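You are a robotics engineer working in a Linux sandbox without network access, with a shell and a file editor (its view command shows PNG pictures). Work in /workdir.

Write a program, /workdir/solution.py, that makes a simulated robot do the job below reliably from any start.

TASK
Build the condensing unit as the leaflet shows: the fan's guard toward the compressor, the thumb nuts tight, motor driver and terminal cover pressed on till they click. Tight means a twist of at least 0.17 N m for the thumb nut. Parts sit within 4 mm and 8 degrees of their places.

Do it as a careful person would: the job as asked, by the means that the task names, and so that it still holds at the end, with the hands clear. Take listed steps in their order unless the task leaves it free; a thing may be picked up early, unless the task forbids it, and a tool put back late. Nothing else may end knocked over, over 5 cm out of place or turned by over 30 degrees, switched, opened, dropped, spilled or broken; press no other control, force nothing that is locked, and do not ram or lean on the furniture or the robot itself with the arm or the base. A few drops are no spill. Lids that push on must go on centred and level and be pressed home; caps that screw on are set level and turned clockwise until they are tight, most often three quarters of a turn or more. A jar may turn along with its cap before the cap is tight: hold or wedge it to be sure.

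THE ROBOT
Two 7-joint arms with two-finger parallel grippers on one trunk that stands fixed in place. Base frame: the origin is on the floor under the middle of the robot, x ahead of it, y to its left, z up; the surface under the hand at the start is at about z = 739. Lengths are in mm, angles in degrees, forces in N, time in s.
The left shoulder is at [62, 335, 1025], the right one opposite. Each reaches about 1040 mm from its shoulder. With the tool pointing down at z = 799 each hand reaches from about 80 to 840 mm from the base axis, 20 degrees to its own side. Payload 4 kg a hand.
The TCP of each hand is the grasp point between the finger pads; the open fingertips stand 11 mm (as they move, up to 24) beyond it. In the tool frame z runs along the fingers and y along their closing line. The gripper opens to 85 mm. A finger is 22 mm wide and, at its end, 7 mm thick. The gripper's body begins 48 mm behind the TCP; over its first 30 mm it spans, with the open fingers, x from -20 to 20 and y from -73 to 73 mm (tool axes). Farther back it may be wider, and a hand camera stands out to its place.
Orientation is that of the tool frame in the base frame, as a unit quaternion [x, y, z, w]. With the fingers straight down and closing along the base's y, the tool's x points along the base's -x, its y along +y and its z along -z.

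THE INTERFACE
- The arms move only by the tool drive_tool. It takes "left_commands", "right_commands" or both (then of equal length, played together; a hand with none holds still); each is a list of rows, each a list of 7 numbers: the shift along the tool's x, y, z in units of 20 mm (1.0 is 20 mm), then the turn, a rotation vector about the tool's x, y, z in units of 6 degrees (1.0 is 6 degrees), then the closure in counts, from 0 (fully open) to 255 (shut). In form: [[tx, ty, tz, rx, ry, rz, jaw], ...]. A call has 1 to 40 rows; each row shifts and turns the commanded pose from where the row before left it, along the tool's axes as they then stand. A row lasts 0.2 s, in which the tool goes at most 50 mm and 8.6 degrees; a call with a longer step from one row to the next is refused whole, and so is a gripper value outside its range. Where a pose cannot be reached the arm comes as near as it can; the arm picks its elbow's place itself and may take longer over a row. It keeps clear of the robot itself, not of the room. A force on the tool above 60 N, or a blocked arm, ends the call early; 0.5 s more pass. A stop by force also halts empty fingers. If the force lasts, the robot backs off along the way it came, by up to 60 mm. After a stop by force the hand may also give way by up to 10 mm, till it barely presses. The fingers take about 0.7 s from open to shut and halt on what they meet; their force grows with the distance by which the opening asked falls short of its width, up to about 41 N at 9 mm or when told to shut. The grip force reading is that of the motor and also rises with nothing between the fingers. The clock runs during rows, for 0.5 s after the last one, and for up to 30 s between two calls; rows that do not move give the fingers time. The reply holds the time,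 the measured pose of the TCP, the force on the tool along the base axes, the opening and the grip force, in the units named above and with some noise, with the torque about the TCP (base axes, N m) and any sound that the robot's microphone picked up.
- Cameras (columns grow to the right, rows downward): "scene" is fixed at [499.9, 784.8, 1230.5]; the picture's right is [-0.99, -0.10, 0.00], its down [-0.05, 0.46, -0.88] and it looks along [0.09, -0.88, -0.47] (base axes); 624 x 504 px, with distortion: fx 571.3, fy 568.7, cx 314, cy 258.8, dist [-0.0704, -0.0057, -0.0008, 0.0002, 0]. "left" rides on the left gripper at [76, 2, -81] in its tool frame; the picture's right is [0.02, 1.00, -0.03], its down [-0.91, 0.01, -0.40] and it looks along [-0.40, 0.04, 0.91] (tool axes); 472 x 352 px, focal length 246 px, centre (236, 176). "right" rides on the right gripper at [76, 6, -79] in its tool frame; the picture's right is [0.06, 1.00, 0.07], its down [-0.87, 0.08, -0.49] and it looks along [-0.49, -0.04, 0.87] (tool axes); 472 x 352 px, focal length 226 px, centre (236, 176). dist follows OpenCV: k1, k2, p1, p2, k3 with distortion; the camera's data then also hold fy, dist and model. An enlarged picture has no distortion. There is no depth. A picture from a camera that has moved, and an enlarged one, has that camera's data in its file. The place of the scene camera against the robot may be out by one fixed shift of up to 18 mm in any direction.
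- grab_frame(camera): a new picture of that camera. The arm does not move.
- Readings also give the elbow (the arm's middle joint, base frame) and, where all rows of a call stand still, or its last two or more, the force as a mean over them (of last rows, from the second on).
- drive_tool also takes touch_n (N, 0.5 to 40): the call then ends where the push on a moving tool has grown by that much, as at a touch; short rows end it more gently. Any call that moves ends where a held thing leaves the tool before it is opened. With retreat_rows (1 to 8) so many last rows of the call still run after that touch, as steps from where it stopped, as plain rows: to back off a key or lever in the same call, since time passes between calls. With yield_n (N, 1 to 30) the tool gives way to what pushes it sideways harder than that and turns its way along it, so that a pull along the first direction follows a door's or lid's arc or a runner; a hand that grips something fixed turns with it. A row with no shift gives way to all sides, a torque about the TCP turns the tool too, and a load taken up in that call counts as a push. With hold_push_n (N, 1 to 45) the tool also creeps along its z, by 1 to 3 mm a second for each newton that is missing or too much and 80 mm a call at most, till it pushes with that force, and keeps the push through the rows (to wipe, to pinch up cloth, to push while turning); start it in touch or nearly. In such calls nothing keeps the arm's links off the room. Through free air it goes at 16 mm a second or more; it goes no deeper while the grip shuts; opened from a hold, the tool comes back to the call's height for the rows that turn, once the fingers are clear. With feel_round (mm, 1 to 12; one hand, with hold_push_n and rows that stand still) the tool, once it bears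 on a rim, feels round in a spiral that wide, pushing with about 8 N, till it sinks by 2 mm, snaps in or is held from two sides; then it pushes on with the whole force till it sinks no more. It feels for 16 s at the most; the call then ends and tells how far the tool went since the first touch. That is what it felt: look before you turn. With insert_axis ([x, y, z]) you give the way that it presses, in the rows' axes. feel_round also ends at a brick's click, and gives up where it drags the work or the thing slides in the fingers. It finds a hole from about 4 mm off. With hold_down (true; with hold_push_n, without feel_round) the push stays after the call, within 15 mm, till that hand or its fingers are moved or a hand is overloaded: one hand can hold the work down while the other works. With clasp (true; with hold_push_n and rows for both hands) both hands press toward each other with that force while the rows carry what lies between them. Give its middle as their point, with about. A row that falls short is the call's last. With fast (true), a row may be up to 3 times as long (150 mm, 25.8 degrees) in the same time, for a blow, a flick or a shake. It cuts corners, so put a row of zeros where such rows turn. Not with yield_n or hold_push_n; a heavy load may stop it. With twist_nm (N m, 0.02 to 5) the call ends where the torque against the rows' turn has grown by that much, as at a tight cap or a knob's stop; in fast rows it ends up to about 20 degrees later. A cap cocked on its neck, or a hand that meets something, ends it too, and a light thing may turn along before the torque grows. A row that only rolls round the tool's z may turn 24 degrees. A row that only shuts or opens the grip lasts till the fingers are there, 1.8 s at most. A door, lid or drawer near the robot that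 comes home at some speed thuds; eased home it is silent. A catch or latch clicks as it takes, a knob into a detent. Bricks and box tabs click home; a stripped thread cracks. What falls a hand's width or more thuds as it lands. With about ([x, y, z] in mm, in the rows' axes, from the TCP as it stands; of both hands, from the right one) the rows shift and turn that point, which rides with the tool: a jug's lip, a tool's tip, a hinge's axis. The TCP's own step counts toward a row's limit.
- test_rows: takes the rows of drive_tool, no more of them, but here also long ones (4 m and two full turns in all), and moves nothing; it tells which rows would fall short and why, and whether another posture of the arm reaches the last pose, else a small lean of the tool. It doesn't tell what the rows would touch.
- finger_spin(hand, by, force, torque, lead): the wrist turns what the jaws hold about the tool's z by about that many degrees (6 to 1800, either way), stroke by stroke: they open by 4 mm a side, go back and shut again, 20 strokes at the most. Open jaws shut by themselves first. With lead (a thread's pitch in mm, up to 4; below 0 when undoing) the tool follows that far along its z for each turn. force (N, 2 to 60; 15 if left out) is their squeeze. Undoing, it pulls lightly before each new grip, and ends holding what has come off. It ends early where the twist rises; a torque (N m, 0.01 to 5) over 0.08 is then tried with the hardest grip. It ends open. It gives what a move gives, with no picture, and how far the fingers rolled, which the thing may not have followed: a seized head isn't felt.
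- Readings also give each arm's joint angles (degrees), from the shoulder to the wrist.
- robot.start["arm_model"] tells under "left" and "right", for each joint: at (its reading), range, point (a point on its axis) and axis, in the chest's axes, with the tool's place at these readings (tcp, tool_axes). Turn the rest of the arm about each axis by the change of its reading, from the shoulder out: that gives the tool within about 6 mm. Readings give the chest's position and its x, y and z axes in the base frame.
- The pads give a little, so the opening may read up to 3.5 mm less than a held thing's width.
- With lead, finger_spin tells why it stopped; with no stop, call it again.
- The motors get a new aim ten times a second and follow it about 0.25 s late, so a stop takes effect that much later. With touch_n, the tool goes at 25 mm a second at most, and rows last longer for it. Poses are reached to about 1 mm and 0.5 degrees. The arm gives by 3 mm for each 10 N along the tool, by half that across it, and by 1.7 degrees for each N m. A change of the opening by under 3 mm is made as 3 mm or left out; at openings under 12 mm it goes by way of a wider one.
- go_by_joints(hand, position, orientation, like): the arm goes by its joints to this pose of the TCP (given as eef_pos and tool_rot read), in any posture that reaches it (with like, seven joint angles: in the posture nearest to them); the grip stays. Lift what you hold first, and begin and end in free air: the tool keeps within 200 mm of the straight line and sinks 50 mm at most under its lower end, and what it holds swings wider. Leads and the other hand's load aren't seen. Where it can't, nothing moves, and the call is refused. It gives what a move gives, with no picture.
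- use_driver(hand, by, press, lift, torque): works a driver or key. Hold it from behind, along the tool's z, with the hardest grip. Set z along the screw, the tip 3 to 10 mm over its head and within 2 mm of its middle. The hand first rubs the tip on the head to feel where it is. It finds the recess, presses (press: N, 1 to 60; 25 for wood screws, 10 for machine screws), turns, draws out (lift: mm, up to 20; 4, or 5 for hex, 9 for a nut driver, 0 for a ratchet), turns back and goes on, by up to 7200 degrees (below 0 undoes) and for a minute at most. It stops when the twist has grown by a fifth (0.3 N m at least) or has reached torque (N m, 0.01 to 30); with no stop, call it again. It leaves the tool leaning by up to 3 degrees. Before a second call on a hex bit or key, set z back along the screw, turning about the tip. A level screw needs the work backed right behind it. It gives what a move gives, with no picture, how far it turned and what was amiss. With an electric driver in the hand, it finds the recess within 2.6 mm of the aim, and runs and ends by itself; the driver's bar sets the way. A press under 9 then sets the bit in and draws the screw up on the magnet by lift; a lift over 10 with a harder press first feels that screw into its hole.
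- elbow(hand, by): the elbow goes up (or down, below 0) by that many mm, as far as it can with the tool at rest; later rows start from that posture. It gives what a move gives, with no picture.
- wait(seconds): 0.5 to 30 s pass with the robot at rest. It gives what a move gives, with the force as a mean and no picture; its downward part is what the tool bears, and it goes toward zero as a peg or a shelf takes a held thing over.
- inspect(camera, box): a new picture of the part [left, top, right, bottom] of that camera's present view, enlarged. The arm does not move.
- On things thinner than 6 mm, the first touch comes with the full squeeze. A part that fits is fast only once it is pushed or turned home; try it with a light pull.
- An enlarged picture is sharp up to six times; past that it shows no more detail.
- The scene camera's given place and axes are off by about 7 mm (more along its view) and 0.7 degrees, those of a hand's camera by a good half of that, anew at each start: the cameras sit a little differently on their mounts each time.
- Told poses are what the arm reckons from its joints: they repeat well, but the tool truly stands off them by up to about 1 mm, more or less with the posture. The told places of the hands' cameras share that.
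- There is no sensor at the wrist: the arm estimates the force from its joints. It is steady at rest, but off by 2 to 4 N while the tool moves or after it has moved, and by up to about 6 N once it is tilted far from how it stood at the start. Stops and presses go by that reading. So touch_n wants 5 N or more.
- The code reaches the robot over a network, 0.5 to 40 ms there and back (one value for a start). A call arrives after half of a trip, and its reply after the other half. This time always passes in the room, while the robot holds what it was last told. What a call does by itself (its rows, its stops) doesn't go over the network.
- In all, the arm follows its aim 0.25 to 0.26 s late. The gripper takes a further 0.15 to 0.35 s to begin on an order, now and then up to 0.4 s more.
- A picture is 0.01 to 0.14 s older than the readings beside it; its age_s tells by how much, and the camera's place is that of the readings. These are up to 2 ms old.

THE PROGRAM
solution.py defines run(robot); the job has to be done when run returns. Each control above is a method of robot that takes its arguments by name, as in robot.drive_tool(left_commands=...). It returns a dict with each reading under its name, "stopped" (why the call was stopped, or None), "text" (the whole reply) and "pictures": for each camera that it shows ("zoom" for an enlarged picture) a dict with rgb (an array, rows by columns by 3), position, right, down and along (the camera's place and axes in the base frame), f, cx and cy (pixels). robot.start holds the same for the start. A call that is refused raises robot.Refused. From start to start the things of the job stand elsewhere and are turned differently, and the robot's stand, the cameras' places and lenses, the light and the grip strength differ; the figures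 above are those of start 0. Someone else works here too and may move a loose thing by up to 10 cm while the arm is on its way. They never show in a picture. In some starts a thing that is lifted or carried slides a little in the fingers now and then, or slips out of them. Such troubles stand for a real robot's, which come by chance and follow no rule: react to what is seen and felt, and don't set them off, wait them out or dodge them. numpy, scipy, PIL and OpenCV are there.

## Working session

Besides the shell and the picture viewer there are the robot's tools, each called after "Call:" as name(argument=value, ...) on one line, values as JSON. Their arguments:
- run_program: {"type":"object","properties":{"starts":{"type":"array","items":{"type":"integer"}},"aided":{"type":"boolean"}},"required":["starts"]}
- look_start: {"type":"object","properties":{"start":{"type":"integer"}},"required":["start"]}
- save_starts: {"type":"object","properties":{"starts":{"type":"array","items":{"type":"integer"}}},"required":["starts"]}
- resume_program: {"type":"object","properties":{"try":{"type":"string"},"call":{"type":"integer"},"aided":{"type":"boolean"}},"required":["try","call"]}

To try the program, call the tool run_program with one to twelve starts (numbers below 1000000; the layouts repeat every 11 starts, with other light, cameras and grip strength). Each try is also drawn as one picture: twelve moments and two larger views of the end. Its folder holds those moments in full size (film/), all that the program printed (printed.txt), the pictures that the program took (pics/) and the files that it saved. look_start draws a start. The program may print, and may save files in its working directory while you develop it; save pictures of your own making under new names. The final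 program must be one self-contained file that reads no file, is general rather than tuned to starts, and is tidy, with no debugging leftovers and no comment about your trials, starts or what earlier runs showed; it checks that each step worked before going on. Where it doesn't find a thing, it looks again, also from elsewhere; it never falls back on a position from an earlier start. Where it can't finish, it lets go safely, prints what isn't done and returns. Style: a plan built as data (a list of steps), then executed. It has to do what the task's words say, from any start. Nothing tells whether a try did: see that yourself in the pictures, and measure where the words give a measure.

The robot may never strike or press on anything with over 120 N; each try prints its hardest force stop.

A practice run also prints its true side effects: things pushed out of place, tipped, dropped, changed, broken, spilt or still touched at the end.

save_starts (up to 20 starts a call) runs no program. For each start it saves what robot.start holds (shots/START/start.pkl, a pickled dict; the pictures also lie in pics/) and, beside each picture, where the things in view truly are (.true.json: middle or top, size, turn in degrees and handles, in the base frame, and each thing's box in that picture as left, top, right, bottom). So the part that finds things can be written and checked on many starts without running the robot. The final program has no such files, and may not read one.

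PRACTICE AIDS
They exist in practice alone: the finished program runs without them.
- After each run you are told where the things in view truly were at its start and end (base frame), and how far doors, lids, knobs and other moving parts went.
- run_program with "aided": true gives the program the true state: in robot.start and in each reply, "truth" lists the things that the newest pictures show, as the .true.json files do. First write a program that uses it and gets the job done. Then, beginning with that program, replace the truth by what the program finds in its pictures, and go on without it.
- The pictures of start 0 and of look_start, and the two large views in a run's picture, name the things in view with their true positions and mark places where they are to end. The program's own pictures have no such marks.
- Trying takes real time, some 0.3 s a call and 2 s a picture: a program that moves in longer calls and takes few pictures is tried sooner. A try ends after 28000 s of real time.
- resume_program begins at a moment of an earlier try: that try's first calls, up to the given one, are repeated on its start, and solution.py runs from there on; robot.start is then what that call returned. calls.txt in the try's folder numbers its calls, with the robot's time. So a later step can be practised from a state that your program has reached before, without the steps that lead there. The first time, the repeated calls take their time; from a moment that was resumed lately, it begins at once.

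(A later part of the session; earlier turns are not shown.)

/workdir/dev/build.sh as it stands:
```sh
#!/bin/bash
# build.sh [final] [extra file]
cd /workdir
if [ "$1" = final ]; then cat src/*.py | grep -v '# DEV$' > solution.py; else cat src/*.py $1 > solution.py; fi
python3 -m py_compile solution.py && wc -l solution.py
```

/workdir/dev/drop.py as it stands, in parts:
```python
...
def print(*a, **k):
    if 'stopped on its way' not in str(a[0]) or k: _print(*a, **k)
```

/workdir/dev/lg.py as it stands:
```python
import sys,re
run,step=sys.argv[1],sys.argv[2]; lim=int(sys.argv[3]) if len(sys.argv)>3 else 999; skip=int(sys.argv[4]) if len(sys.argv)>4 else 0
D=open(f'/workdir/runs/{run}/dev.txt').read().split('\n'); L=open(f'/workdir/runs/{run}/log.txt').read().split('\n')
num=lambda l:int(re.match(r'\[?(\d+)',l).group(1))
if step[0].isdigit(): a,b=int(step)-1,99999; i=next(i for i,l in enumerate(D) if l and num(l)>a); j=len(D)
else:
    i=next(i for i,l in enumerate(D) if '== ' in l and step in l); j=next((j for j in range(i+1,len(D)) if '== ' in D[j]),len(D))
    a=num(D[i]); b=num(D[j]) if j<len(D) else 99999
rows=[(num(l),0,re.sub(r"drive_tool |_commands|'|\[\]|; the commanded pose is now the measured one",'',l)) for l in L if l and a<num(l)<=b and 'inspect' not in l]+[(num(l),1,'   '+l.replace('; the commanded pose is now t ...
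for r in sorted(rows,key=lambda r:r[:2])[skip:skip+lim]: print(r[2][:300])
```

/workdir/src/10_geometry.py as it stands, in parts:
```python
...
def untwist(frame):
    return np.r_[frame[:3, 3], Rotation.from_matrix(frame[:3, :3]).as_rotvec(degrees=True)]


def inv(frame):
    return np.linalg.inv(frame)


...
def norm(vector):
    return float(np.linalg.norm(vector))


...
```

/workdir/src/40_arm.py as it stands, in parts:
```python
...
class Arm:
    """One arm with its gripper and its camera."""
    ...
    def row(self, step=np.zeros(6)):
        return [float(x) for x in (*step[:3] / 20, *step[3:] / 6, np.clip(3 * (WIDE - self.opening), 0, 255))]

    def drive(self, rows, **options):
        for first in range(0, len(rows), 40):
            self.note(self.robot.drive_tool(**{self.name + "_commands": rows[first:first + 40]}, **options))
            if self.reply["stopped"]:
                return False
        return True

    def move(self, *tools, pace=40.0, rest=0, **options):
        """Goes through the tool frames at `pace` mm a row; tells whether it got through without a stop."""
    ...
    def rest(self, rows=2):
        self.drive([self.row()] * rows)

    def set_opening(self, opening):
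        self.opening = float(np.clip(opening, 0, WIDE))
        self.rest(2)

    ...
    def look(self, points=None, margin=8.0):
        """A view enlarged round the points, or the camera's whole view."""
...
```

View /workdir/view/s.png

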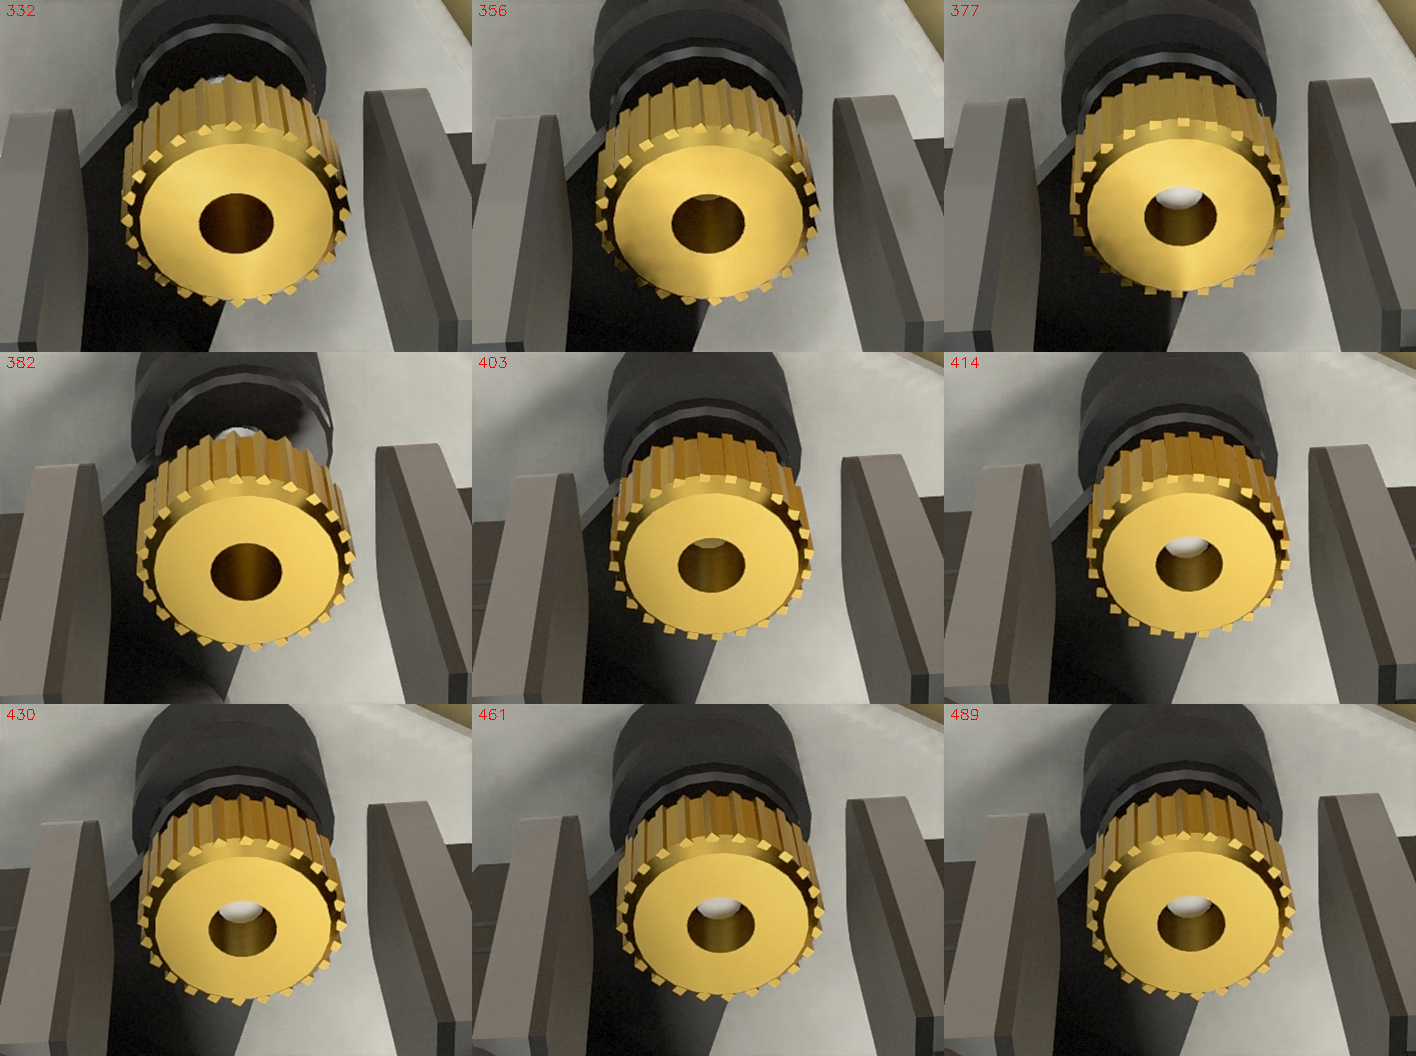

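```bash
cd /workdir && grep -l "  tighten" runs/*/dev.txt; grep -c "  tighten" runs/01[5-9]*/dev.txt runs/020*/dev.txt | grep -v ':0'; for r in 019_start7 020_start7 019_start3; do echo $r; grep -h "tighten" runs/$r/dev.txt | cut -c1-80 | tr '\n' ';' | sed 's/tighten//g; s/  */ /g' | cut -c1-1800; echo; done
```

```text
runs/019_start4/dev.txt
runs/019_start6/dev.txt
runs/019_start9/dev.txt
runs/019_start4/dev.txt:45
runs/019_start6/dev.txt:45
runs/019_start9/dev.txt:57
019_start7

020_start7

019_start3
grep: runs/020*/dev.txt: No such file or directory
grep: runs/020_start7/dev.txt: No such file or directory
```

```bash
cd /workdir && for r in 019_start4 019_start6 019_start9; do echo $r; grep -h "tighten" runs/$r/dev.txt | cut -c1-80 | tr '\n' ';' | sed 's/tighten//g; s/  */ /g' | cut -c1-1800; echo; done; python3 dev/lg.py 019_start4 "tighten thumb nut 1" 45 | cut -c1-260
```

```text
019_start4
[217] == thumb nut 1 415;[222] right 52.5 7.4 -3.07 0 [0.41 0.83 0.52];[225] right 52.5 6.6 3.07 0 [-0.27 -0.52 0.92];[228] right 52.5 6.07 2.89 0 [ 0.29 -0.1 1.45];[231] right 52.5 5.09 2.73 0 [-0.22 0.21 0.53];[234] right 52.5 4.5 3.11 0 [-0.54 -0.7 0.71];[237] right 52.5 3.84 2.43 0 [-0.12 0.54 0.57];[240] right 52.5 3.14 3.21 0 [0.19 0.24 0.18];[243] right 52.5 2.27 2.87 0 [0.13 0.18 1.24];[246] right 52.5 1.8 1.67 0 [-0.24 -0.08 0.52];[249] right 52.5 1.04 3.37 0 [-0.26 0.14 0.27];[252] right 52.5 0.71 0.83 0 [ 0.45 -0.13 -0.09];[256] right 52.5 0.85 1.06 0 [-0.02 -0.75 0.07];[260] right 52.5 0.57 6.68 0 [-0.08 -0.08 0.45];[264] right 52.5 1.02 -2.21 0 [ 0.03 -0.38 -0.71];[268] right 52.5 0.71 3.44 0 [0.33 0.62 0.7 ];[271] right 52.5 1.05 6.06 0 [ 0.01 -0.83 -0.14];[275] right 52.5 0.61 4.54 0 [ 0.04 -0.35 0.8 ];[279] right 52.5 0.69 3.53 0 [-0.54 0.5 -0.37];[282] right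 52.5 0.97 3.93 0 [-0.06 0.15 -0.25];[286] right 52.5 1.44 3.01 0 [ 0.32 -0.06 -0.32];[290] right 52.5 1.15 4.53 0 [-0.24 -0.42 1.16];[294] right 52.5 1.85 5.15 0 [ 0.23 -0.26 -0.44];[298] right 52.5 1.14 2.71 0 [0.23 0.04 1.17];[302] right 52.5 1.54 5.2 0 [ 0.53 -0.03 -0.73];[306] right 52.5 1.83 5.63 0 [0.28 0.17 0.09];[310] right 52.5 2.14 4.97 0 [-0.17 0.53 -0.12];[314] right 52.5 1.47 3.87 0 [0.35 0.12 0.84];[318] right 52.5 1.85 5.26 0 [ 0.21 0.29 -0.13];[322] right 52.5 1.41 3.86 0 [ 0.27 -0.25 0.7 ];[326] right 52.5 1.15 3.98 0 [ 0.26 -0.28 0.56];[330] right 52.5 1.9 5.36 0 [-0.32 0.01 -0.59];[334] right 52.5 1.37 3.99 0 [0.27 0.01 0.24];[338] right 52.5 1.79 4.92 0 [ 0.14 0.37 -0.28];[342] right 52.5 1.35 1.14 0 [ 0.01 -0.01 1.17];[346] right 52.5 1.27 2.57 0 [ 0.61 0.46 -0.05];[349] right 52.5 1.84 5.54 0 [-0.27 -0.16 -0.23];[353] right 52.5 1.25 4.27 0 [-0.11 -0.23 0.46];[357] right 52.5 1

019_start6
[201] == thumb nut 1 362;[205] right 52.5 7.2 -5.12 0 [ 0.66 -0.39 0.26];[208] right 52.5 6.58 5.86 0 [ 0.49 0.27 -0.51];[211] right 52.5 6.26 4.95 0 [-0.62 -0.11 1.1 ];[214] right 52.5 5.68 5.34 0 [ 0.23 0.03 -0.01];[217] right 52.5 4.36 4.96 0 [ 0.21 -0.34 1.7 ];[220] right 52.5 3.97 4.97 0 [ 0.01 -0.15 0.89];[223] right 52.5 3.58 6.85 0 [ 0.02 -0.65 -0.82];[226] right 52.5 3.02 4.16 0 [0.04 0.63 1.15];[229] right 52.5 2.03 6.56 0 [ 0.01 -0.24 0.24];[232] right 52.5 1.62 4.43 0 [0.52 0.25 0.84];[235] right 52.5 1.0 3.86 0 [-0.06 0.83 1.16];[239] right 52.5 0.76 3.55 0 [-0.18 0.05 0.2 ];[243] right 52.5 1.04 4.95 0 [ 0.38 -0.01 -0.27];[247] right 52.5 0.88 2.38 0 [ 0.41 -0.53 0.59];[251] right 52.5 0.36 -3.25 0 [-0.06 0.03 0.81];[255] right 52.5 0.78 -2.91 1 [ 0.14 0.23 -0.22];[259] right 52.5 0.72 -2.47 0 [-0.07 -0.06 0.74];[263] right 52.5 0.53 -4.74 0 [0.02 0.36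 0.53];[267] right 52.5 0.47 -4.05 0 [ 0.27 -0.2 0.2 ];[271] right 52.5 0.37 -5.52 0 [-0.31 0.28 0.2 ];[275] right 52.5 0.66 -3.94 0 [ 0.12 0.26 -0.49];[279] right 52.5 0.53 -4.41 0 [-0.24 0.22 0.64];[283] right 52.5 0.93 -2.15 0 [-0.27 0.05 -0.16];[287] right 52.5 0.65 -4.54 0 [0.58 0.61 0.71];[291] right 52.5 0.55 -4.26 0 [ 0.07 -0.09 -0.19];[295] right 52.5 0.71 -3.23 0 [ 0.2 -0.11 -0.24];[299] right 52.5 0.59 -4.97 0 [ 0.29 -0.31 -0.42];[303] right 52.5 0.36 -3.88 0 [-0.09 0.48 0.7 ];[307] right 52.5 0.56 -4.14 1 [ 0.44 -0.35 0.31];[311] right 52.5 0.72 -2.96 0 [-0.3 0.39 -0.96];[315] right 52.5 0.45 -4.23 0 [-0.14 0.33 0.42];[319] right 52.5 0.73 -2.8 0 [ 0.03 -0.34 -0.77];[323] right 52.5 0.61 -5.75 0 [ 0.03 -0.14 0.25];[327] right 52.5 0.94 -1.05 0 [-0.5 0.29 -0.08];[331] right 52.5 0.67 -5.99 0 [ 0.28 -0.49 -0.21];[335] right 52.5 0.5 -7.24 0 [0.21 0.28 0.87];[339] right 52.5 0.68 -7.33 0 [ 0.22 -0.03

019_start9
[214] == thumb nut 1 366;[218] left 52.5 7.6 5.77 0 [ 0.05 -0.23 -0.49];[221] left 52.5 7.1 1.73 0 [0.09 0.12 0.41];[224] left 52.5 5.94 2.44 0 [0.22 0.54 0.87];[227] left 52.5 5.4 2.43 0 [-0.54 -0.72 0.11];[230] left 52.5 5.07 1.1 0 [0.16 0.69 0.24];[233] left 52.5 4.12 2.71 0 [0.18 0.2 0.89];[236] left 52.5 4.03 1.0 0 [-0. 0.32 0.08];[239] left 52.5 3.12 0.99 0 [-0.37 0.06 0.89];[242] left 52.5 2.09 2.08 0 [-0.59 0.73 1.12];[245] left 52.5 2.07 1.09 0 [ 0.45 -0.63 -0.26];[248] left 52.5 1.31 1.33 0 [0.2 0.42 0.41];[251] left 52.5 0.74 -0.59 0 [ 0.35 0.07 -0.53];[254] left 52.5 -0.14 0.94 0 [0.01 0.23 0.65];[257] left 52.5 0.09 0.53 1 [-0.11 -0.18 -1.48];[260] left 52.5 -0.57 2.64 2 [0.17 0.49 0.99];[261] == thumb nut 2 810;[265] left 52.5 7.8 -7.39 0 [0.57 0.51 0.41];[268] left 52.5 6.92 4.73 0 [0.17 0.21 0.79];[271] left 52.5 6.6 4.63 0 [ 0.57 -0.19 0.32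];[274] left 52.5 5.38 4.43 0 [-0.23 -0.72 1.43];[277] left 52.5 4.82 4.21 0 [-0.25 0.1 0.09];[280] left 52.5 4.44 4.05 0 [ 0. -0.22 0.47];[283] left 52.5 3.81 4.81 0 [-0.21 0.24 0.2 ];[286] left 52.5 3.32 4.5 0 [-0.01 0.04 0.19];[289] left 52.5 2.38 5.26 0 [-0.24 -0.05 1.53];[292] left 52.5 1.72 5.05 0 [-0.34 0.23 1.39];[295] left 52.5 1.12 4.52 0 [-0.64 0.77 -0.01];[298] left 52.5 0.49 4.07 0 [-0.14 0.46 -0.48];[301] left 52.5 0.05 4.5 0 [-0.27 -0.34 -0.14];[304] left 52.5 0.28 4.77 1 [-0.04 -0.45 -0.17];[307] left 52.5 -0.32 4.71 2 [-0.26 -0.15 0.33];[308] == thumb nut 3 1340;[312] left 37.5 7.69 4.82 0 [0.83 0.26 0.32];[315] left 37.5 6.79 0.69 0 [0.62 0.76 1.32];[318] left 37.5 6.48 -4.73 0 [-0.87 -0.24 0.73];[321] left 37.5 5.68 -4.39 0 [-0.43 -0.22 0.23];[324] left 37.5 5.38 0.87 0 [-0.25 0.12 0.03];[327] left 37.5 4.71 2.69 0 [-0.35 0.05 0.9 ];[330] left 37.5 4.16 -6.39 0 [0.15 0.48 0.75];[333] left 37.5 3.85 

   [217] == tighten thumb nut 1 415
218 {left: 28} 418.7 [388.2, 459.5, 1024.6] [0.3, -0.8, -0.6] [0.3, -0.02, 0.0] 35.6 0.0 [-32.2, 8.3, -11.7, 101.9, 1.4, 69.9, -0.1] 
219 {right: 33} 425.8 [710.7, -28.0, 837.2] [-1.3, 1.1, 1.2] [-0.05, -0.1, -0.16] 35.6 0.1 [24.0, 73.0, -5.5, 17.4, 5.2, 89.5, 32.4] 
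   [220] sight thumb nut [712.23 -27.59 778.21] 0.67 moved [0.76 0.77 0.33] support 0.83
221 {right: 6} 427.6 [712.7, -26.8, 806.8] [-1.1, 1.1, 0.2] [-0.15, -0.1, -0.22] 35.6 0.1 [24.0, 74.9, -5.5, 18.8, 5.2, 86.4, 32.8] 
   [222]    nut [712.29 -27.63 777.91] 0.83 32.21
   [222]   tighten right 52.5 7.4 -3.07 0 [0.41 0.83 0.52]
223 {right: 40, twist_nm: 0.5} 442.4 [712.4, -26.8, 806.5] [0.0, -0.1, 0.0] [0.05, -0.08, -0.02] 34.0 0.1 [24.2, 74.7, -5.6, 19.3, 5.8, 86.1, 32.4] 
224 {right: 3} 443.5 [712.1, -28.2, 806.4] [-0.3, -0.1, 0.6] [-0.01, 0.05, -0.07] 34.0 0.1 [23.9, 74.7, -5.7, 19.2, 5.4, 86.3, 32.3] 
   [225]    nut [712.37 -27.68 777.11] 0.87 22.01
   [225]   tighten right 52.5 6.6 3.07 0 [-0.27 -0.52  0.92]
226 {right: 40, twist_nm: 0.5} 458.3 [712.7, -27.9, 806.0] [-1.2, 1.3, 0.9] [-0.18, -0.02, -0.22] 34.0 0.0 [23.9, 74.8, -5.4, 19.0, 5.1, 86.3, 32.5] 
227 {right: 3} 459.4 [712.7, -27.8, 806.4] [-1.2, 1.4, 1.0] [-0.2, -0.04, -0.22] 34.0 0.0 [23.9, 74.8, -5.3, 19.0, 5.0, 86.3, 32.4] 
   [228]    nut [712.41 -27.7  776.58] 0.86 14.43
   [228]   tighten right 52.5 6.07 2.89 0 [ 0.29 -0.1   1.45]
229 {right: 40, twist_nm: 0.5} 475.8 [712.3, -27.6, 805.9] [-0.5, 0.5, -0.6] [0.03, 0.12, 0.07] 34.0 0.1 [24.0, 74.7, -5.8, 19.4, 5.7, 86.0, 32.4] 
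230 {right: 3} 476.9 [712.2, -27.5, 804.5] [-0.1, 0.3, -0.5] [0.05, 0.18, 0.06] 34.0 0.0 [24.0, 74.7, -5.7, 19.5, 5.6, 85.9, 32.3] 
   [231]    nut [712.42 -27.71 775.6 ] 0.84 18.84
   [231]   tighten right 52.5 5.09 2.73 0 [-0.22  0.21  0.53]
232 {right: 40, twist_nm: 0.5} 491.6 [712.5, -27.7, 805.5] [0.8, 0.6, 1.7] [0.0, 0.09, -0.12] 34.0 0.0 [23.9, 74.9, -5.7, 19.0, 5.5, 86.2, 32.4] 
233 {right: 3} 492.7 [711.7, -28.3, 804.1] [0.5, 1.1, 1.3] [-0.01, 0.09, 0.0] 34.0 0.0 [23.9, 74.6, -5.6, 19.8, 5.5, 85.7, 32.3] 
   [234]    nut [712.24 -27.6  775.02] 0.87 19.11
   [234]   tighten right 52.5 4.5 3.11 0 [-0.54 -0.7   0.71]
235 {right: 40, twist_nm: 0.5} 507.8 [712.0, -28.0, 803.5] [1.6, 0.0, 0.2] [0.09, 0.43, -0.03] 34.0 0.0 [24.0, 75.2, -5.0, 18.7, 4.6, 86.5, 32.5] 
236 {right: 3} 508.9 [712.2, -27.1, 803.3] [1.4, 0.7, -0.2] [0.03, 0.31, -0.06] 34.0 0.0 [24.1, 74.6, -4.9, 20.0, 4.7, 85.3, 32.6] 
   [237]    nut [712.32 -27.64 774.36] 0.89 24.81
   [237]   tighten right 52.5 3.84 2.43 0 [-0.12  0.54  0.57]
238 {right: 40, twist_nm: 0.5} 524.1 [712.2, -27.5, 803.4] [-1.0, -0.3, 0.6] [0.08, -0.11, -0.1] 34.0 0.1 [23.9, 74.4, -5.9, 20.5, 5.8, 85.0, 32.3] 
239 {right: 3} 525.2 [712.5, -27.4, 802.2] [-1.4, 0.3, 0.3] [0.06, -0.2, -0.09] 34.0 0.1 [23.9, 74.4, -5.9, 20.6, 5.7, 84.9, 32.3] 
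   [240]    nut [712.31 -27.64 773.65] 0.88 28.62
   [240]   tighten right 52.5 3.14 3.21 0 [0.19 0.24 0.18]
241 {right: 40, twist_nm: 0.5} 539.6 [712.5, -27.4, 802.4] [0.6, 0.7, 0.9] [0.0, 0.33, -0.19] 34.0 0.0 [24.0, 75.0, -5.6, 19.3, 5.5, 85.9, 32.3] 
242 {right: 3} 540.7 [712.5, -27.5, 802.4] [0.6, 0.6, 0.8] [-0.01, 0.32, -0.21] 34.0 0.1 [24.0, 75.0, -5.5, 19.3, 5.4, 85.9, 32.2] 
   [243]    nut [712.37 -27.68 772.79] 0.89 22.28
   [243]   tighten right 52.5 2.27 2.87 0 [0.13 0.18 1.24]
244 {right: 40, twist_nm: 0.5} 556.1 [712.4, -27.7, 802.3] [-1.4, 1.0, -0.6] [-0.12, -0.14, -0.03] 34.0 0.0 [24.0, 74.9, -5.2, 19.4, 5.0, 85.8, 32.2] 
245 {right: 3} 557.2 [712.2, -27.8, 801.2] [-1.2, 0.7, -0.5] [-0.02, -0.16, -0.04] 34.0 0.0 [24.0, 75.0, -5.2, 19.5, 5.0, 85.7, 32.6] 
   [246]    nut [712.44 -27.72 772.31] 0.88 16.47
   [246]   tighten right 52.5 1.8 1.67 0 [-0.24 -0.08  0.52]
247 {right: 40, twist_nm: 0.5} 571.5 [712.2, -27.9, 801.7] [0.2, 0.0, -1.0] [0.07, -0.1, -0.07] 34.0 0.0 [23.8, 74.7, -6.4, 20.2, 6.1, 85.2, 32.4] 
248 {right: 3} 572.6 [712.2, -27.6, 800.2] [-0.1, 0.4, -0.9] [0.02, -0.15, -0.01] 34.0 0.1 [23.8, 74.8, -6.3, 20.2, 6.0, 85.1, 32.4] 
   [249]    nut [712.46 -27.74 771.56] 0.88 18.46
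   [249]   tighten right 52.5 1.04 3.37 0 [-0.26  0.14  0.27]
250 {right: 40, twist_nm: 0.5} 587.9 [712.8, -27.8, 800.5] [-1.3, 0.9, -0.1] [-0.04, -0.1, -0.08] 34.4 0.1 [23.9, 74.8, -5.8, 20.1, 5.6, 85.1, 32.4] 
251 {right: 3} 589.0 [712.8, -27.8, 799.5] [-1.1, 1.0, 0.5] [-0.04, -0.02, -0.08] 34.4 0.1 [23.9, 74.9, -5.7, 20.1, 5.5, 85.0, 32.3] 
```

```bash
cd /workdir && cat > dev/x5.py <<'E'
def run(robot):
    robot = Spy(robot)
    arms=[Arm(robot,n) for n in ('left','right')]
    arm=min(arms,key=lambda a:a.tool[2,3]); start=arm.tool
    arm.look()
    def nut():
        t=min((t for t in robot.truth if 'nut' in t['name']),key=lambda t:norm(np.array(t['centre'])-start[:3,3]))
        p=[t for t in robot.truth if 'compressor' in t['name'] and 'mount' not in t['name']]
        return t['centre'],t['yaw'],p and p[0]['yaw']
    def say(tag): print(tag, 'roll',round(untwist(inv(start)@arm.tool)[5],1),'tq',arm.torque,'F',arm.force,'gap',arm.gap,arm.reply[arm.name+'_finger_force'],nut(),(arm.reply['stopped'] or '')[:90],re.findall('heard.*',arm.reply['text']),flush=True)
    print([t for t in robot.truth if 'nut' in t['name']][0])
    wide=arm.gap; width=wide-8; third=np.r_[0,0,0,0,0,20.]
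    arm.opening=wide; say('start')
    for tw in (0.5,0.3,0.2,0.1):
        arm.drive([arm.row(third)]*3,twist_nm=tw); say(f'open fwd {tw}')
        arm.drive([arm.row(untwist(inv(arm.tool)@start)/3)]*3,twist_nm=tw); say(f'open back {tw}')
        arm.move(start,rest=2)
    def stroke(tw):
        arm.set_opening(width-9); say('  shut')
        ok=arm.drive([arm.row(third)]*3,**({'twist_nm':tw} if tw else {})); say(f'stroke {tw}')
        arm.rest(3); say('  rest')
        arm.set_opening(wide); say('  open')
        arm.move(start,rest=2)
        return ok
    for k in range(10):
        if not stroke(0.4): break
    for tw in (0.4,0.5,0.5,0.7,0.7,0.9,0.9,None,None): stroke(tw)
E
dev/build.sh dev/x5.py
```

```text
2021 solution.py
```

Call:
resume_program(try="024_start100", call=410, aided=true)

```text
start 100: the program ran to its end; ended at 1369 s after 85 calls; force stops 0; side effects: the hand isn't clear of cu nut0; picture: runs/025_start100/film.png
truly, at the start (base frame, mm): compressor mount middle [699.0, -69.0, 742.0], turned -41.0 degrees; compressor mount middle [750.0, -162.0, 742.0], turned -111.0 degrees; compressor mount middle [611.0, -159.0, 742.0], turned -110.0 degrees; small compressor middle [879.0, -108.0, 791.0], turned -62.0 degrees; guarded fan middle [653.0, 343.0, 781.0], turned -78.0 degrees; finned condenser middle [606.0, 511.0, 806.0], turned 89.0 degrees; small receiver middle [674.0, 448.0, 806.0], turned -68.0 degrees; discharge pipe middle [608.0, 575.0, 762.0], turned 179.0 degrees; liquid pipe middle [550.0, 446.0, 763.0], turned 179.0 degrees; thumb nut middle [685.0, -131.0, 742.0], turned -90.0 degrees; thumb nut middle [556.0, -6.0, 742.0], turned -91.0 degrees; thumb nut middle [627.0, -247.0, 742.0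], turned -97.0 degrees; terminal cover middle [697.0, -214.0, 743.0], turned -95.0 degrees; motor driver middle [929.0, -252.0, 759.0], turned 13.0 degrees; base pan middle [766.0, 165.0, 756.0], turned -127.0 degrees; parts board middle [606.0, 507.0, 742.0], turned -91.0 degrees
truly, at the end (base frame, mm): compressor mount middle [745.0, 119.0, 754.0], turned -34.0 degrees; compressor mount middle [641.0, 90.0, 754.0], turned -110.0 degrees; compressor mount middle [670.0, 196.0, 754.0], turned -60.0 degrees; small compressor middle [675.0, 125.0, 819.0], turned -136.0 degrees; guarded fan middle [653.0, 343.0, 781.0], turned -78.0 degrees; finned condenser middle [606.0, 511.0, 806.0], turned 89.0 degrees; small receiver middle [674.0, 448.0, 806.0], turned -68.0 degrees; discharge pipe middle [608.0, 575.0, 762.0], turned 179.0 degrees; thumb nut middle [641.0, 91.0, 774.0], turned -133.0 degrees; thumb nut middle [745.0, 118.0, 774.0], turned -59.0 degrees; thumb nut middle [670.0, 195.0, 782.0], turned -90.0 degrees; terminal cover middle [697.0, -214.0, 743.0], turned -95.0 degrees; motor driver middle [929.0, -252.0, 759.0], turned 13.0 degrees; base pan middle [729.0, 202.0, 756.0], turned -136.0 degrees; parts board middle [606.0, 507.0, 742.0], turned -91.0 degrees
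19  0.24] F [0.1 0.6 0.9] gap 32.6 0.0 ([632.0, 76.0, 774.0], -149.0, -135.0)  []
  shut roll 0.2 tq [-0.24 -0.35  0.38] F [ 3.2 -1.  -1. ] gap 23.5 40.1 ([632.0, 76.0, 774.0], -149.0, -135.0)  []
stroke 0.7 roll 60.9 tq [ 0.45 -0.29  0.12] F [-0.5 -1.1  0.3] gap 14.3 0.2 ([643.0, 72.0, 774.0], -150.0, -133.0) stopped in row 3 (left hand): the held thing left the tool; the commanded pose is now the  []
  rest roll 60.9 tq [ 0.42 -0.29  0.11] F [-1.  -1.5 -0.9] gap 15.0 1.0 ([643.0, 72.0, 774.0], -150.0, -133.0)  []
  open roll 60.9 tq [ 0.38 -0.27  0.13] F [ 0.5 -0.9 -0.3] gap 32.3 0.0 ([643.0, 72.0, 774.0], -150.0, -133.0)  []
  shut roll 0.3 tq [-0.42 -0.27  0.02] F [ 0.8 -8.8 -1.5] gap 15.6 1.6 ([643.0, 84.0, 774.0], -151.0, -134.0)  []
stroke 0.9 roll 59.8 tq [ 0.19 -0.08  0.37] F [-3.7 -0.3  0.3] gap 15.6 0.7 ([647.0, 80.0, 774.0], -150.0, -133.0)  []
  rest roll 59.8 tq [ 0.18 -0.05  0.35] F [-3.1 -0.3  0.4] gap 15.6 0.2 ([647.0, 80.0, 774.0], -150.0, -133.0)  []
  open roll 60.3 tq [ 0.28 -0.34  0.34] F [-0.2 -0.8  0.7] gap 32.3 0.0 ([647.0, 80.0, 774.0], -150.0, -133.0)  []
  shut roll -0.1 tq [-0.01 -0.08  0.23] F [-1.8 -5.5  1. ] gap 15.0 0.1 ([643.0, 87.0, 774.0], -152.0, -135.0)  []
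stroke 0.9 roll 59.5 tq [-0.03 -0.08  0.46] F [-10.2   0.1  -0.6] gap 15.3 0.9 ([643.0, 87.0, 774.0], -152.0, -135.0)  []
  rest roll 59.4 tq [-0.02 -0.12  0.44] F [-9.6 -0.2 -0.5] gap 15.3 0.9 ([643.0, 87.0, 774.0], -152.0, -135.0)  []
  open roll 59.3 tq [-0.01 -0.23  0.29] F [ 0.5  0.2 -1.3] gap 32.0 0.1 ([643.0, 87.0, 774.0], -152.0, -135.0)  []
  shut roll 0.2 tq [ 0.04 -0.28  0.14] F [ 0.8 -1.7  3.5] gap 15.3 0.7 ([642.0, 88.0, 774.0], -152.0, -135.0)  []
stroke None roll 59.9 tq [ 0.07 -0.01  0.12] F [-1.2 -1.2  4.3] gap 15.3 0.1 ([642.0, 88.0, 774.0], -167.0, -135.0)  []
  rest roll 60.2 tq [ 0.03 -0.08  0.13] F [-3.1 -0.7  5.2] gap 15.3 0.3 ([642.0, 88.0, 774.0], -167.0, -135.0)  []
  open roll 60.0 tq [ 0.03 -0.11  0.1 ] F [ 0.7 -0.5 -1.3] gap 32.0 0.1 ([642.0, 88.0, 774.0], -167.0, -135.0)  []
  shut roll 0.6 tq [-0.09 -0.04  0.38] F [ 0.3 -0.5 -0.3] gap 16.0 0.5 ([635.0, 93.0, 774.0], -134.0, -137.0)  []
stroke None roll 60.7 tq [-0.19  0.33  0.27] F [-10.1  -2.8  -1.8] gap 16.0 0.1 ([641.0, 91.0, 774.0], -133.0, -136.0)  []
  rest roll 60.7 tq [-0.09  0.32  0.29] F [-10.1  -2.6   2.6] gap 16.0 0.0 ([641.0, 91.0, 774.0], -133.0, -136.0)  []
  open roll 60.7 tq [-0.07 -0.03  0.2 ] F [-1.5  0.4 -0.2] gap 32.0 0.1 ([641.0, 91.0, 774.0], -133.0, -136.0)  []
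```

```bash
cd /workdir; head -38 runs/025_start100/printed.txt | cut -c1-230
```

```text
{'name': 'thumb nut', 'centre': [630.0, 77.0, 775.0], 'size': [23.0, 23.0, 16.0], 'yaw': 106.0, 'tilt': 0, 'foot_top_z': [767.0, 783.0]}
start roll 0.0 tq [ 0.03 -0.13  0.16] F [0.9 0.8 0.4] gap 32.3 0.0 ([630.0, 77.0, 775.0], 106.0, -135.0)  []
open fwd 0.5 roll 60.4 tq [-0.12 -0.23  0.38] F [-0.2  0.6 -0.7] gap 32.3 0.1 ([630.0, 77.0, 775.0], 106.0, -135.0)  []
open back 0.5 roll -0.7 tq [-0.03 -0.29  0.27] F [-0.1  0.6 -1.5] gap 32.3 0.1 ([630.0, 77.0, 775.0], 106.0, -135.0)  []
open fwd 0.3 roll 60.4 tq [ 0.02 -0.16  0.22] F [ 0.6 -0.1 -0.8] gap 32.3 0.1 ([630.0, 77.0, 775.0], 106.0, -135.0)  []
open back 0.3 roll -0.3 tq [0.03 0.07 0.43] F [ 1.7 -0.1 -1.4] gap 32.3 0.1 ([630.0, 77.0, 775.0], 106.0, -135.0)  []
open fwd 0.2 roll 60.5 tq [ 0.   -0.17  0.46] F [0.3 0.  0.7] gap 32.3 0.0 ([630.0, 77.0, 775.0], 104.0, -135.0)  []
open back 0.2 roll 35.4 tq [-0.11 -0.2   0.3 ] F [-0.2  0.6  0.3] gap 32.3 0.1 ([630.0, 77.0, 775.0], 104.0, -135.0) stopped in row 3 (left hand): the torque grew by the amount asked; the commanded pose is n []
open fwd 0.1 roll 60.0 tq [ 0.06 -0.16  0.34] F [0.  0.4 0.3] gap 32.3 0.1 ([630.0, 77.0, 775.0], 104.0, -135.0)  []
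open back 0.1 roll 29.0 tq [-0.16 -0.08  0.26] F [ 0.4  1.  -0.2] gap 32.3 0.1 ([630.0, 77.0, 775.0], 104.0, -135.0) stopped in row 3 (left hand): the torque grew by the amount asked; the commanded pose is n []
  shut roll -0.0 tq [-0.18 -0.2   0.19] F [ 1.8  0.6 -0.1] gap 24.8 41.9 ([630.0, 77.0, 775.0], 104.0, -135.0)  []
stroke 0.4 roll 60.2 tq [ 0.22 -0.07  0.29] F [-6.2  5.8  3.6] gap 24.8 41.3 ([630.0, 77.0, 775.0], 45.0, -135.0)  []
  rest roll 60.2 tq [ 0.23 -0.06  0.31] F [-6.3  5.8  3.9] gap 24.8 40.9 ([630.0, 77.0, 775.0], 45.0, -135.0)  []
  open roll 60.2 tq [ 0.18 -0.14  0.29] F [ 1.2 -0.6  0.9] gap 32.6 0.0 ([630.0, 77.0, 775.0], 45.0, -135.0)  []
  shut roll -0.3 tq [0.1  0.14 0.34] F [-5.2  2.9  1.2] gap 25.2 41.4 ([630.0, 77.0, 775.0], 52.0, -135.0)  []
stroke 0.4 roll 59.3 tq [0.13 0.16 0.18] F [-9.8  7.5  2.1] gap 25.2 42.0 ([634.0, 74.0, 775.0], -8.0, -134.0)  []
  rest roll 59.3 tq [0.14 0.14 0.19] F [-9.5  7.3  2. ] gap 25.2 41.4 ([634.0, 74.0, 775.0], -8.0, -134.0)  []
  open roll 59.3 tq [-0.03 -0.05  0.1 ] F [ 0.6  0.8 -1.2] gap 32.0 0.1 ([634.0, 74.0, 775.0], -8.0, -134.0)  []
  shut roll 0.5 tq [-0.1  -0.17  0.32] F [ 0.1  2.  -1. ] gap 23.1 49.7 ([634.0, 74.0, 775.0], -17.0, -134.0)  []
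stroke 0.4 roll 60.4 tq [ 0.17 -0.22  0.19] F [-8.1  6.1  1.7] gap 23.1 49.4 ([634.0, 74.0, 774.0], -76.0, -134.0)  []
  rest roll 60.4 tq [ 0.21 -0.25  0.2 ] F [-8.2  6.1  1.7] gap 23.1 49.4 ([634.0, 74.0, 774.0], -76.0, -134.0)  []
  open roll 60.5 tq [ 0.24 -0.36  0.13] F [ 0.4 -0.4 -0.3] gap 32.3 0.0 ([634.0, 74.0, 774.0], -76.0, -134.0)  []
  shut roll 0.0 tq [-0.15 -0.06  0.28] F [ 2.8 -0.3  0.3] gap 25.2 42.8 ([634.0, 74.0, 774.0], -76.0, -134.0)  []
stroke 0.4 roll 60.0 tq [ 0.41 -0.17  0.44] F [-6.1  5.4  1.2] gap 23.5 48.3 ([634.0, 74.0, 774.0], -119.0, -134.0)  []
  rest roll 60.0 tq [ 0.31 -0.1   0.43] F [-5.9  5.6  1.3] gap 23.5 49.3 ([634.0, 74.0, 774.0], -119.0, -134.0)  []
  open roll 60.1 tq [ 0.21 -0.23  0.38] F [ 0.1  0.1 -1. ] gap 32.3 0.1 ([634.0, 74.0, 774.0], -119.0, -134.0)  []
  shut roll -0.1 tq [-0.28 -0.26  0.39] F [2.5 0.7 0.2] gap 24.8 42.1 ([634.0, 74.0, 774.0], -119.0, -134.0)  []
stroke 0.4 roll 38.9 tq [-0.02  0.01  0.35] F [-1.6  0.1  1.3] gap 23.5 49.2 ([634.0, 74.0, 774.0], -140.0, -134.0) stopped in row 3 (left hand): the torque grew by the amount asked; the commanded pose is n []
  rest roll 38.8 tq [0.15 0.05 0.47] F [-1.3 -1.1  0.5] gap 23.5 49.4 ([634.0, 74.0, 774.0], -140.0, -134.0)  []
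  open roll 38.8 tq [ 0.05 -0.4   0.26] F [-0.5  0.  -0.2] gap 32.3 0.1 ([634.0, 74.0, 774.0], -140.0, -134.0)  []
  shut roll -0.1 tq [-0.15 -0.41  0.24] F [ 4.7 -1.2  0. ] gap 24.5 50.0 ([632.0, 76.0, 774.0], -140.0, -135.0)  []
stroke 0.4 roll 1.1 tq [-0.08 -0.21  0.15] F [ 3.   1.  -0.2] gap 25.2 50.7 ([632.0, 76.0, 774.0], -132.0, -135.0) stopped in row 1 (left hand): the torque grew by the amount asked; the commanded pose is n []
  rest roll 0.9 tq [0.03 0.02 0.22] F [2.4 3.3 2.1] gap 25.2 50.7 ([632.0, 76.0, 774.0], -132.0, -135.0)  []
  open roll 0.9 tq [-0.06 -0.09  0.17] F [0.7 1.4 0.4] gap 32.6 0.0 ([632.0, 76.0, 774.0], -132.0, -135.0)  []
  shut roll -0.3 tq [-0.04 -0.58  0.16] F [ 2.2 -1.  -0.1] gap 25.2 41.2 ([632.0, 76.0, 774.0], -132.0, -135.0)  []
stroke 0.5 roll 27.6 tq [-0.18 -0.4   0.33] F [0.5 1.6 0. ] gap 23.5 45.1 ([632.0, 76.0, 774.0], -132.0, -135.0) stopped in row 2 (left hand): the torque grew by the amount asked; the commanded pose is n []
  rest roll 27.4 tq [-0.08 -0.31  0.5 ] F [ 0.7  0.7 -0.1] gap 23.5 45.0 ([632.0, 76.0, 774.0], -132.0, -135.0)  []
  open roll 27.4 tq [-0.16 -0.37  0.41] F [ 0.2  1.5 -0.1] gap 32.3 0.0 ([632.0, 76.0, 774.0], -132.0, -135.0)  []
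```

```bash
cd /workdir && sed -n 39,47p runs/025_start100/printed.txt | cut -c1-230; grep -l "finger_spin" runs/*/solution.py dev/*.py; grep -l -i "twist" runs/0[01]*/solution.py; wc -c runs/00*/printed.txt runs/01[0-7]*/printed.txt
```

```text
  shut roll -0.3 tq [-0.08 -0.64  0.26] F [ 3.7 -0.8 -1.2] gap 25.2 43.0 ([632.0, 76.0, 774.0], -132.0, -135.0)  []
stroke 0.5 roll 32.1 tq [ 0.07 -0.12  0.36] F [ 0.3 -1.2  0.4] gap 23.5 47.6 ([632.0, 76.0, 774.0], -135.0, -135.0) stopped in row 3 (left hand): the torque grew by the amount asked; the commanded pose is n []
  rest roll 31.9 tq [-0.07 -0.17  0.38] F [-0.5 -2.9 -0.4] gap 23.5 47.5 ([632.0, 76.0, 774.0], -135.0, -135.0)  []
  open roll 31.9 tq [-0.16 -0.23  0.36] F [-0.8  0.7  0.7] gap 32.3 0.1 ([632.0, 76.0, 774.0], -135.0, -135.0)  []
  shut roll -0.1 tq [-0.34 -0.62  0.27] F [ 4.5 -2.3  0.2] gap 24.8 41.7 ([632.0, 76.0, 774.0], -135.0, -135.0)  []
stroke 0.7 roll 59.4 tq [ 0.21 -0.16  0.68] F [-1.7  4.2  2. ] gap 24.8 50.5 ([632.0, 76.0, 774.0], -149.0, -135.0)  []
  rest roll 59.6 tq [-0.03 -0.23  0.5 ] F [-1.5  4.2  0.7] gap 25.2 51.1 ([632.0, 76.0, 774.0], -149.0, -135.0)  []
  open roll 59.6 tq [ 0.02 -0.19  0.24] F [0.1 0.6 0.9] gap 32.6 0.0 ([632.0, 76.0, 774.0], -149.0, -135.0)  []
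  shut roll 0.2 tq [-0.24 -0.35  0.38] F [ 3.2 -1.  -1. ] gap 23.5 40.1 ([632.0, 76.0, 774.0], -149.0, -135.0)  []
runs/012_start0/solution.py
runs/010_start0/solution.py
runs/010_start9/solution.py
runs/011_start0/solution.py
runs/012_start0/solution.py
runs/013_start0/solution.py
runs/014_start0/solution.py
runs/015_start0/solution.py
runs/016_start0/solution.py
runs/017_start0/solution.py
runs/018_start0/solution.py
runs/018_start1/solution.py
runs/018_start10/solution.py
runs/018_start2/solution.py
runs/018_start3/solution.py
runs/018_start4/solution.py
runs/018_start5/solution.py
runs/018_start6/solution.py
runs/018_start7/solution.py
runs/018_start8/solution.py
runs/018_start9/solution.py
runs/019_start0/solution.py
runs/019_start1/solution.py
runs/019_start10/solution.py
runs/019_start2/solution.py
runs/019_start3/solution.py
runs/019_start4/solution.py
runs/019_start5/solution.py
runs/019_start6/solution.py
runs/019_start7/solution.py
runs/019_start8/solution.py
runs/019_start9/solution.py
10520 runs/003_start0/printed.txt
 2589 runs/004_start0/printed.txt
 1468 runs/005_start0/printed.txt
 1173 runs/006_start0/printed.txt
 3236 runs/007_start0/printed.txt
 3687 runs/009_start0/printed.txt
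  278 runs/010_start0/printed.txt
  280 runs/010_start9/printed.txt
 3585 runs/011_start0/printed.txt
 2239 runs/012_start0/printed.txt
  116 runs/013_start0/printed.txt
  495 runs/014_start0/printed.txt
 1205 runs/015_start0/printed.txt
 3548 runs/016_start0/printed.txt
 7583 runs/017_start0/printed.txt
42002 total
```

```bash
cd /workdir && cut -c1-330 runs/012_start0/printed.txt; awk '/^def run/{n++} n>=1' runs/012_start0/solution.py | tail -32 | cut -c1-220; tail -12 runs/011_start0/printed.txt | cut -c1-250; cat runs/01[345]_start0/printed.txt | cut -c1-200
```

```text
-180 0.6 [0.1]; -170 0.6 [0.1]; -160 0.6 [0.]; -150 0.6 [0.]; -140 0.6 [0.]; -130 0.0 [0.]; -120 0.0 [0.1]; -110 0.0 [0.1]; -100 0.0 [0.2]; -90 0.0 [0.3]; -80 0.0 [0.4]; -70 0.0 [0.5]; -60 0.0 [0.6]; -50 0.0 [0.7]; -40 0.4 [0.9]; -30 6.0 [1.1]; -20 10.0 [1.3]; -10 6.7 [1.5]; 0 6.6 [1.7]; 10 6.6 [2.]; 20 6.7 [inf]; 30 6.4 [inf]; 
[93] sight thumb nut [ 481.36 -259.23  739.  ] -93.99 moved [0.2  0.37 0.01] support 0.85
[95] at grip True [-0.12  0.28  0.32 -0.22  0.07 -0.06] [ 0.3  1.1 -1.1]
[96] gripped 23.6 21.63 40.8 [ 0.33  0.59  0.22 -0.22  0.07 -0.06] [ 0.   0.8 -1.1]
[97] lifted 23.6 [ 0.6 -0.5 -2.6]
[98] in hand thumb nut [ 0.55  0.66 -0.43 -0.21 -0.53 -0.01] support 0.87
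[101] in hand thumb nut [ 0.02 -0.07 -0.23 -0.44  0.09  0.01] support 0.85
[103]   close [ 0.12 -0.08  0.  ] 0.93
[103] sight base pan [ 741.54 -100.67  739.  ] -79.49 moved [-0.16 -0.41  0.02] support 0.83
[105]   miss [-0.35 -0.38 -0.23]
[106]   miss [ 0.65 -0.2   0.67]
[107]   miss [-0.39 -0.24 -0.53]
[108]   down False [-0.3   0.01  7.77] [1.4 0.1 0.1] -15.07
[109] in hand thumb nut [ 0.21  0.21 -0.09 -0.29 -0.42  0.13] support 0.89
[110] [-1.4   6.21 11.87] 101.29 34.8 ['t: 193.8', 'fingers rolled: 27.0', 'strokes: 4', 'stopped: it turns too hard, or the strokes slip, at about 1.13 N m']
[111]    nut [-0.71  0.4   7.62] [([717.0, -150.0, 784.0], 56.0, 0)]
[112] [-2.3  11.01 14.97] 93.39 79.6 ['t: 242.4', 'fingers rolled: 12.0', 'strokes: 4', 'stopped: it turns too hard, or the strokes slip, at about 1.06 N m']
[113]    nut [-0.55  0.72  7.12] [([717.0, -150.0, 784.0], 53.0, 0)]
[114] [-1.1   9.81 18.77] 93.37 0.0 ['t: 245.4', 'fingers rolled: 0.0', 'strokes: 0', 'stopped: the jaws are shut, and hold nothing']
[115]    nut [-0.54  1.22  6.64] [([717.0, -150.0, 784.0], 46.0, 0)]
[116] [-1.4  10.51 18.77] 93.37 0.0 ['t: 247.5', 'fingers rolled: 0.0', 'strokes: 0', 'stopped: the jaws are shut, and hold nothing']
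[117]    nut [-0.46  1.17  7.85] [([717.0, -150.0, 784.0], 46.0, 0)]
def run(robot):
    robot = Spy(robot)
    bench = Bench(robot); restore(bench, STATE)
    pan = bench.first(PAN)
    m = bench.first(NUT); seat = pose((*STUDS[2], 32))
    pts = bench.around((pan.frame @ seat)[:3, 3], m)
    for b in range(-180, 180, 10):
        tool = rigid(pan.frame @ seat) @ grip_on(NUT, bench.scale, b + 240, 0)
        print(b, round(hand_clearance(tool, 30, pts), 1), bench.arms[1].strain(tool).round(1), end='; ')
    g = choose_grip(bench, m, pan.frame @ seat, 11, (0,))
    pick(bench, m, g); goal = hover(bench, m, g, pan, seat, 11); arm = g.arm
    save(bench, 'hover')
    ok = arm.move(raised(goal, 2), touch_n=6, pace=2)
    dev('  down', ok, arm.tool[:3, 3] - goal[:3, 3], arm.force, heading(arm.tool[:, 0]) - heading(pan.frame[:, 0]) - 240)
    bench.sight_load(arm)
    save(bench, 'set')
    arm.load = None
    for k in range(4):
        r = arm.note(robot.finger_spin(hand=arm.name, by=40, lead=1.25))
        dev(arm.tool[:3, 3] - goal[:3, 3], heading(arm.tool[:, 0]), arm.gap, [l for l in r['text'].split('\n') if not l.startswith(('left', 'right', 'chest'))])
        v = arm.look(m.corners, 6); m.frame = fit(NUT.mesh, m.frame, [v], bench.solids(m), (.5, .5, 2, 1, 1, 0, 0)); snap('spun', [v], [(NUT.mesh, m.frame)])
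        dev('   nut', untwist(inv(rigid(pan.frame @ seat)) @ rigid(m.frame))[:3], [(t['centre'], t['yaw'], t['tilt']) for t in robot.truth if t['name'] == 'thumb nut' and t['centre'][2] > 760])
[71] sight compressor [ 702.64 -375.15  739.  ] -117.4 moved [ 0.11 -0.17  0.6 ] support 0.81
[73] at grip True [ 0.52 -0.24 -0.58 -0.27  0.39 -0.07] [-1.7  0.  -1.2]
[74] gripped 52.4 52.68 40.2 [ 0.16 -0.3   0.06 -0.27  0.39 -0.07] [-1.3  0.9 -1.6]
[75] lifted 52.4 [ 0.8 -0.8 -8.7]
[76] in hand compressor [ 0.06 -0.11  0.03  0.01  0.09  0.1 ] support 0.84
[78] in hand compressor [-0.24 -0.15  0.2   0.1   0.04 -0.04] support 0.83
[82]   close [ 0.14 -0.33  0.  ] 0.9
[82] sight base pan [ 741.97 -100.75  739.  ] -79.51 moved [ 0.07  0.2  -0.06] support 0.81
[84]   miss [-0.66 -0.79 -1.17 -0.29 -0.92 -0.73 -0.58 -1.17 -0.82]
[85]   miss [-0.21  0.14  0.46  0.09  0.03  1.08 -0.16 -0.18  0.83]
[86]   down True [ 0.1  -0.11 -0.  ] [-0.7 -1.2 -1.7]
[89] sight compressor [ 772.61 -169.35  765.35] -79.9 moved [-0.17  0.21 -0.17] support 0.7
[114]    nut 6.92 [([717.0, -150.0, 784.0], 87.0, 0)]
[116] 0 False 172.6 132.61 [0.4 0.7 0.2] -0.12 -0.16 30.8 1.2
[114]    nut 6.98 [([717.0, -150.0, 784.0], 87.0, 0)]
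[116] 0 False 172.3 132.46 [-0.2  0.8 -0.1] -0.11 -0.22 31.6 0.1
[116] stopped in row 7 (right hand): the held thing left the tool; the commanded pose is now the measured one
[118] 22.0 0.2
[119] 22.0 0.9
[122]    nut 6.59 [([717.0, -150.0, 784.0], 42.0, 0)]
[124] 1 False 182.1 132.46 [ 0.2 -0.7 -1.3] -0.22 -0.02 31.6 0.0
[124] stopped in row 7 (right hand): the torque grew by the amount asked; the commanded pose is now the measured one
[114] open None -171.62 [0.6 1.  0. ] [-0.24  0.2  -0.28] 31.2 0.0 [(784.0, 87.0)]
[116] shut None -171.62 [1.  0.9 0.1] [-0.28  0.31 -0.24] 23.2 18.3 [(784.0, 87.0)]
[118] 14 None 174.38 [ 0.4  1.7 -0.6] [-0.37  0.09 -0.18] 23.2 18.3 [(784.0, 73.0)]
[120] 0 None 160.55 [ 0.7 -0.7 -2.6] [-0.38  0.19 -0.1 ] 23.2 18.2 [(784.0, 60.0)]
[122] -10 None 150.68 [ 0.2 -0.9 -4.2] [-0.35 -0.01  0.  ] 23.2 18.3 [(784.0, 50.0)]
[124] -20 stopped in row 2 (right hand): the held thing left the tool; the commanded pose is now the measured one 140.23 [ 1.  -0.9 -0.5] [ 0.07  0.14 -0.21] 27.6 1.4 [(784.0, 50.0)]
[126] -28 None 132.46 [-0.7 -1.2  2.2] [-0.09  0.02 -0.18] 22.4 1.8 [(784.0, 46.0)]
[129] open None -171.74 [ 1.  -0.8 -1.2] [ 0.01  0.12 -0.23] 31.6 0.1 [(784.0, 46.0)]
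[131] shut None -171.74 [ 0.9 -0.4 -1.1] [-0.01  0.08 -0.19] 22.8 20.6 [(784.0, 46.0)]
[133] 17 None 132.71 [ 0.3  0.3 -1.5] [ 0.05 -0.13 -0.06] 22.0 18.4 [(783.0, -3.0)]
[136] open None -171.4 [ 1.3  0.5 -1.1] [-0.2   0.15 -0.11] 31.2 0.1 [(783.0, -3.0)]
[138] shut None -171.4 [ 1.4  0.1 -0.9] [-0.12  0.21 -0.14] 23.2 24.1 [(783.0, -3.0)]
[140] 17 twist None 132.35 [ 0.7  0.2 -3. ] [ 0.    0.03 -0.15] 23.2 23.9 [(783.0, -59.0)]
```

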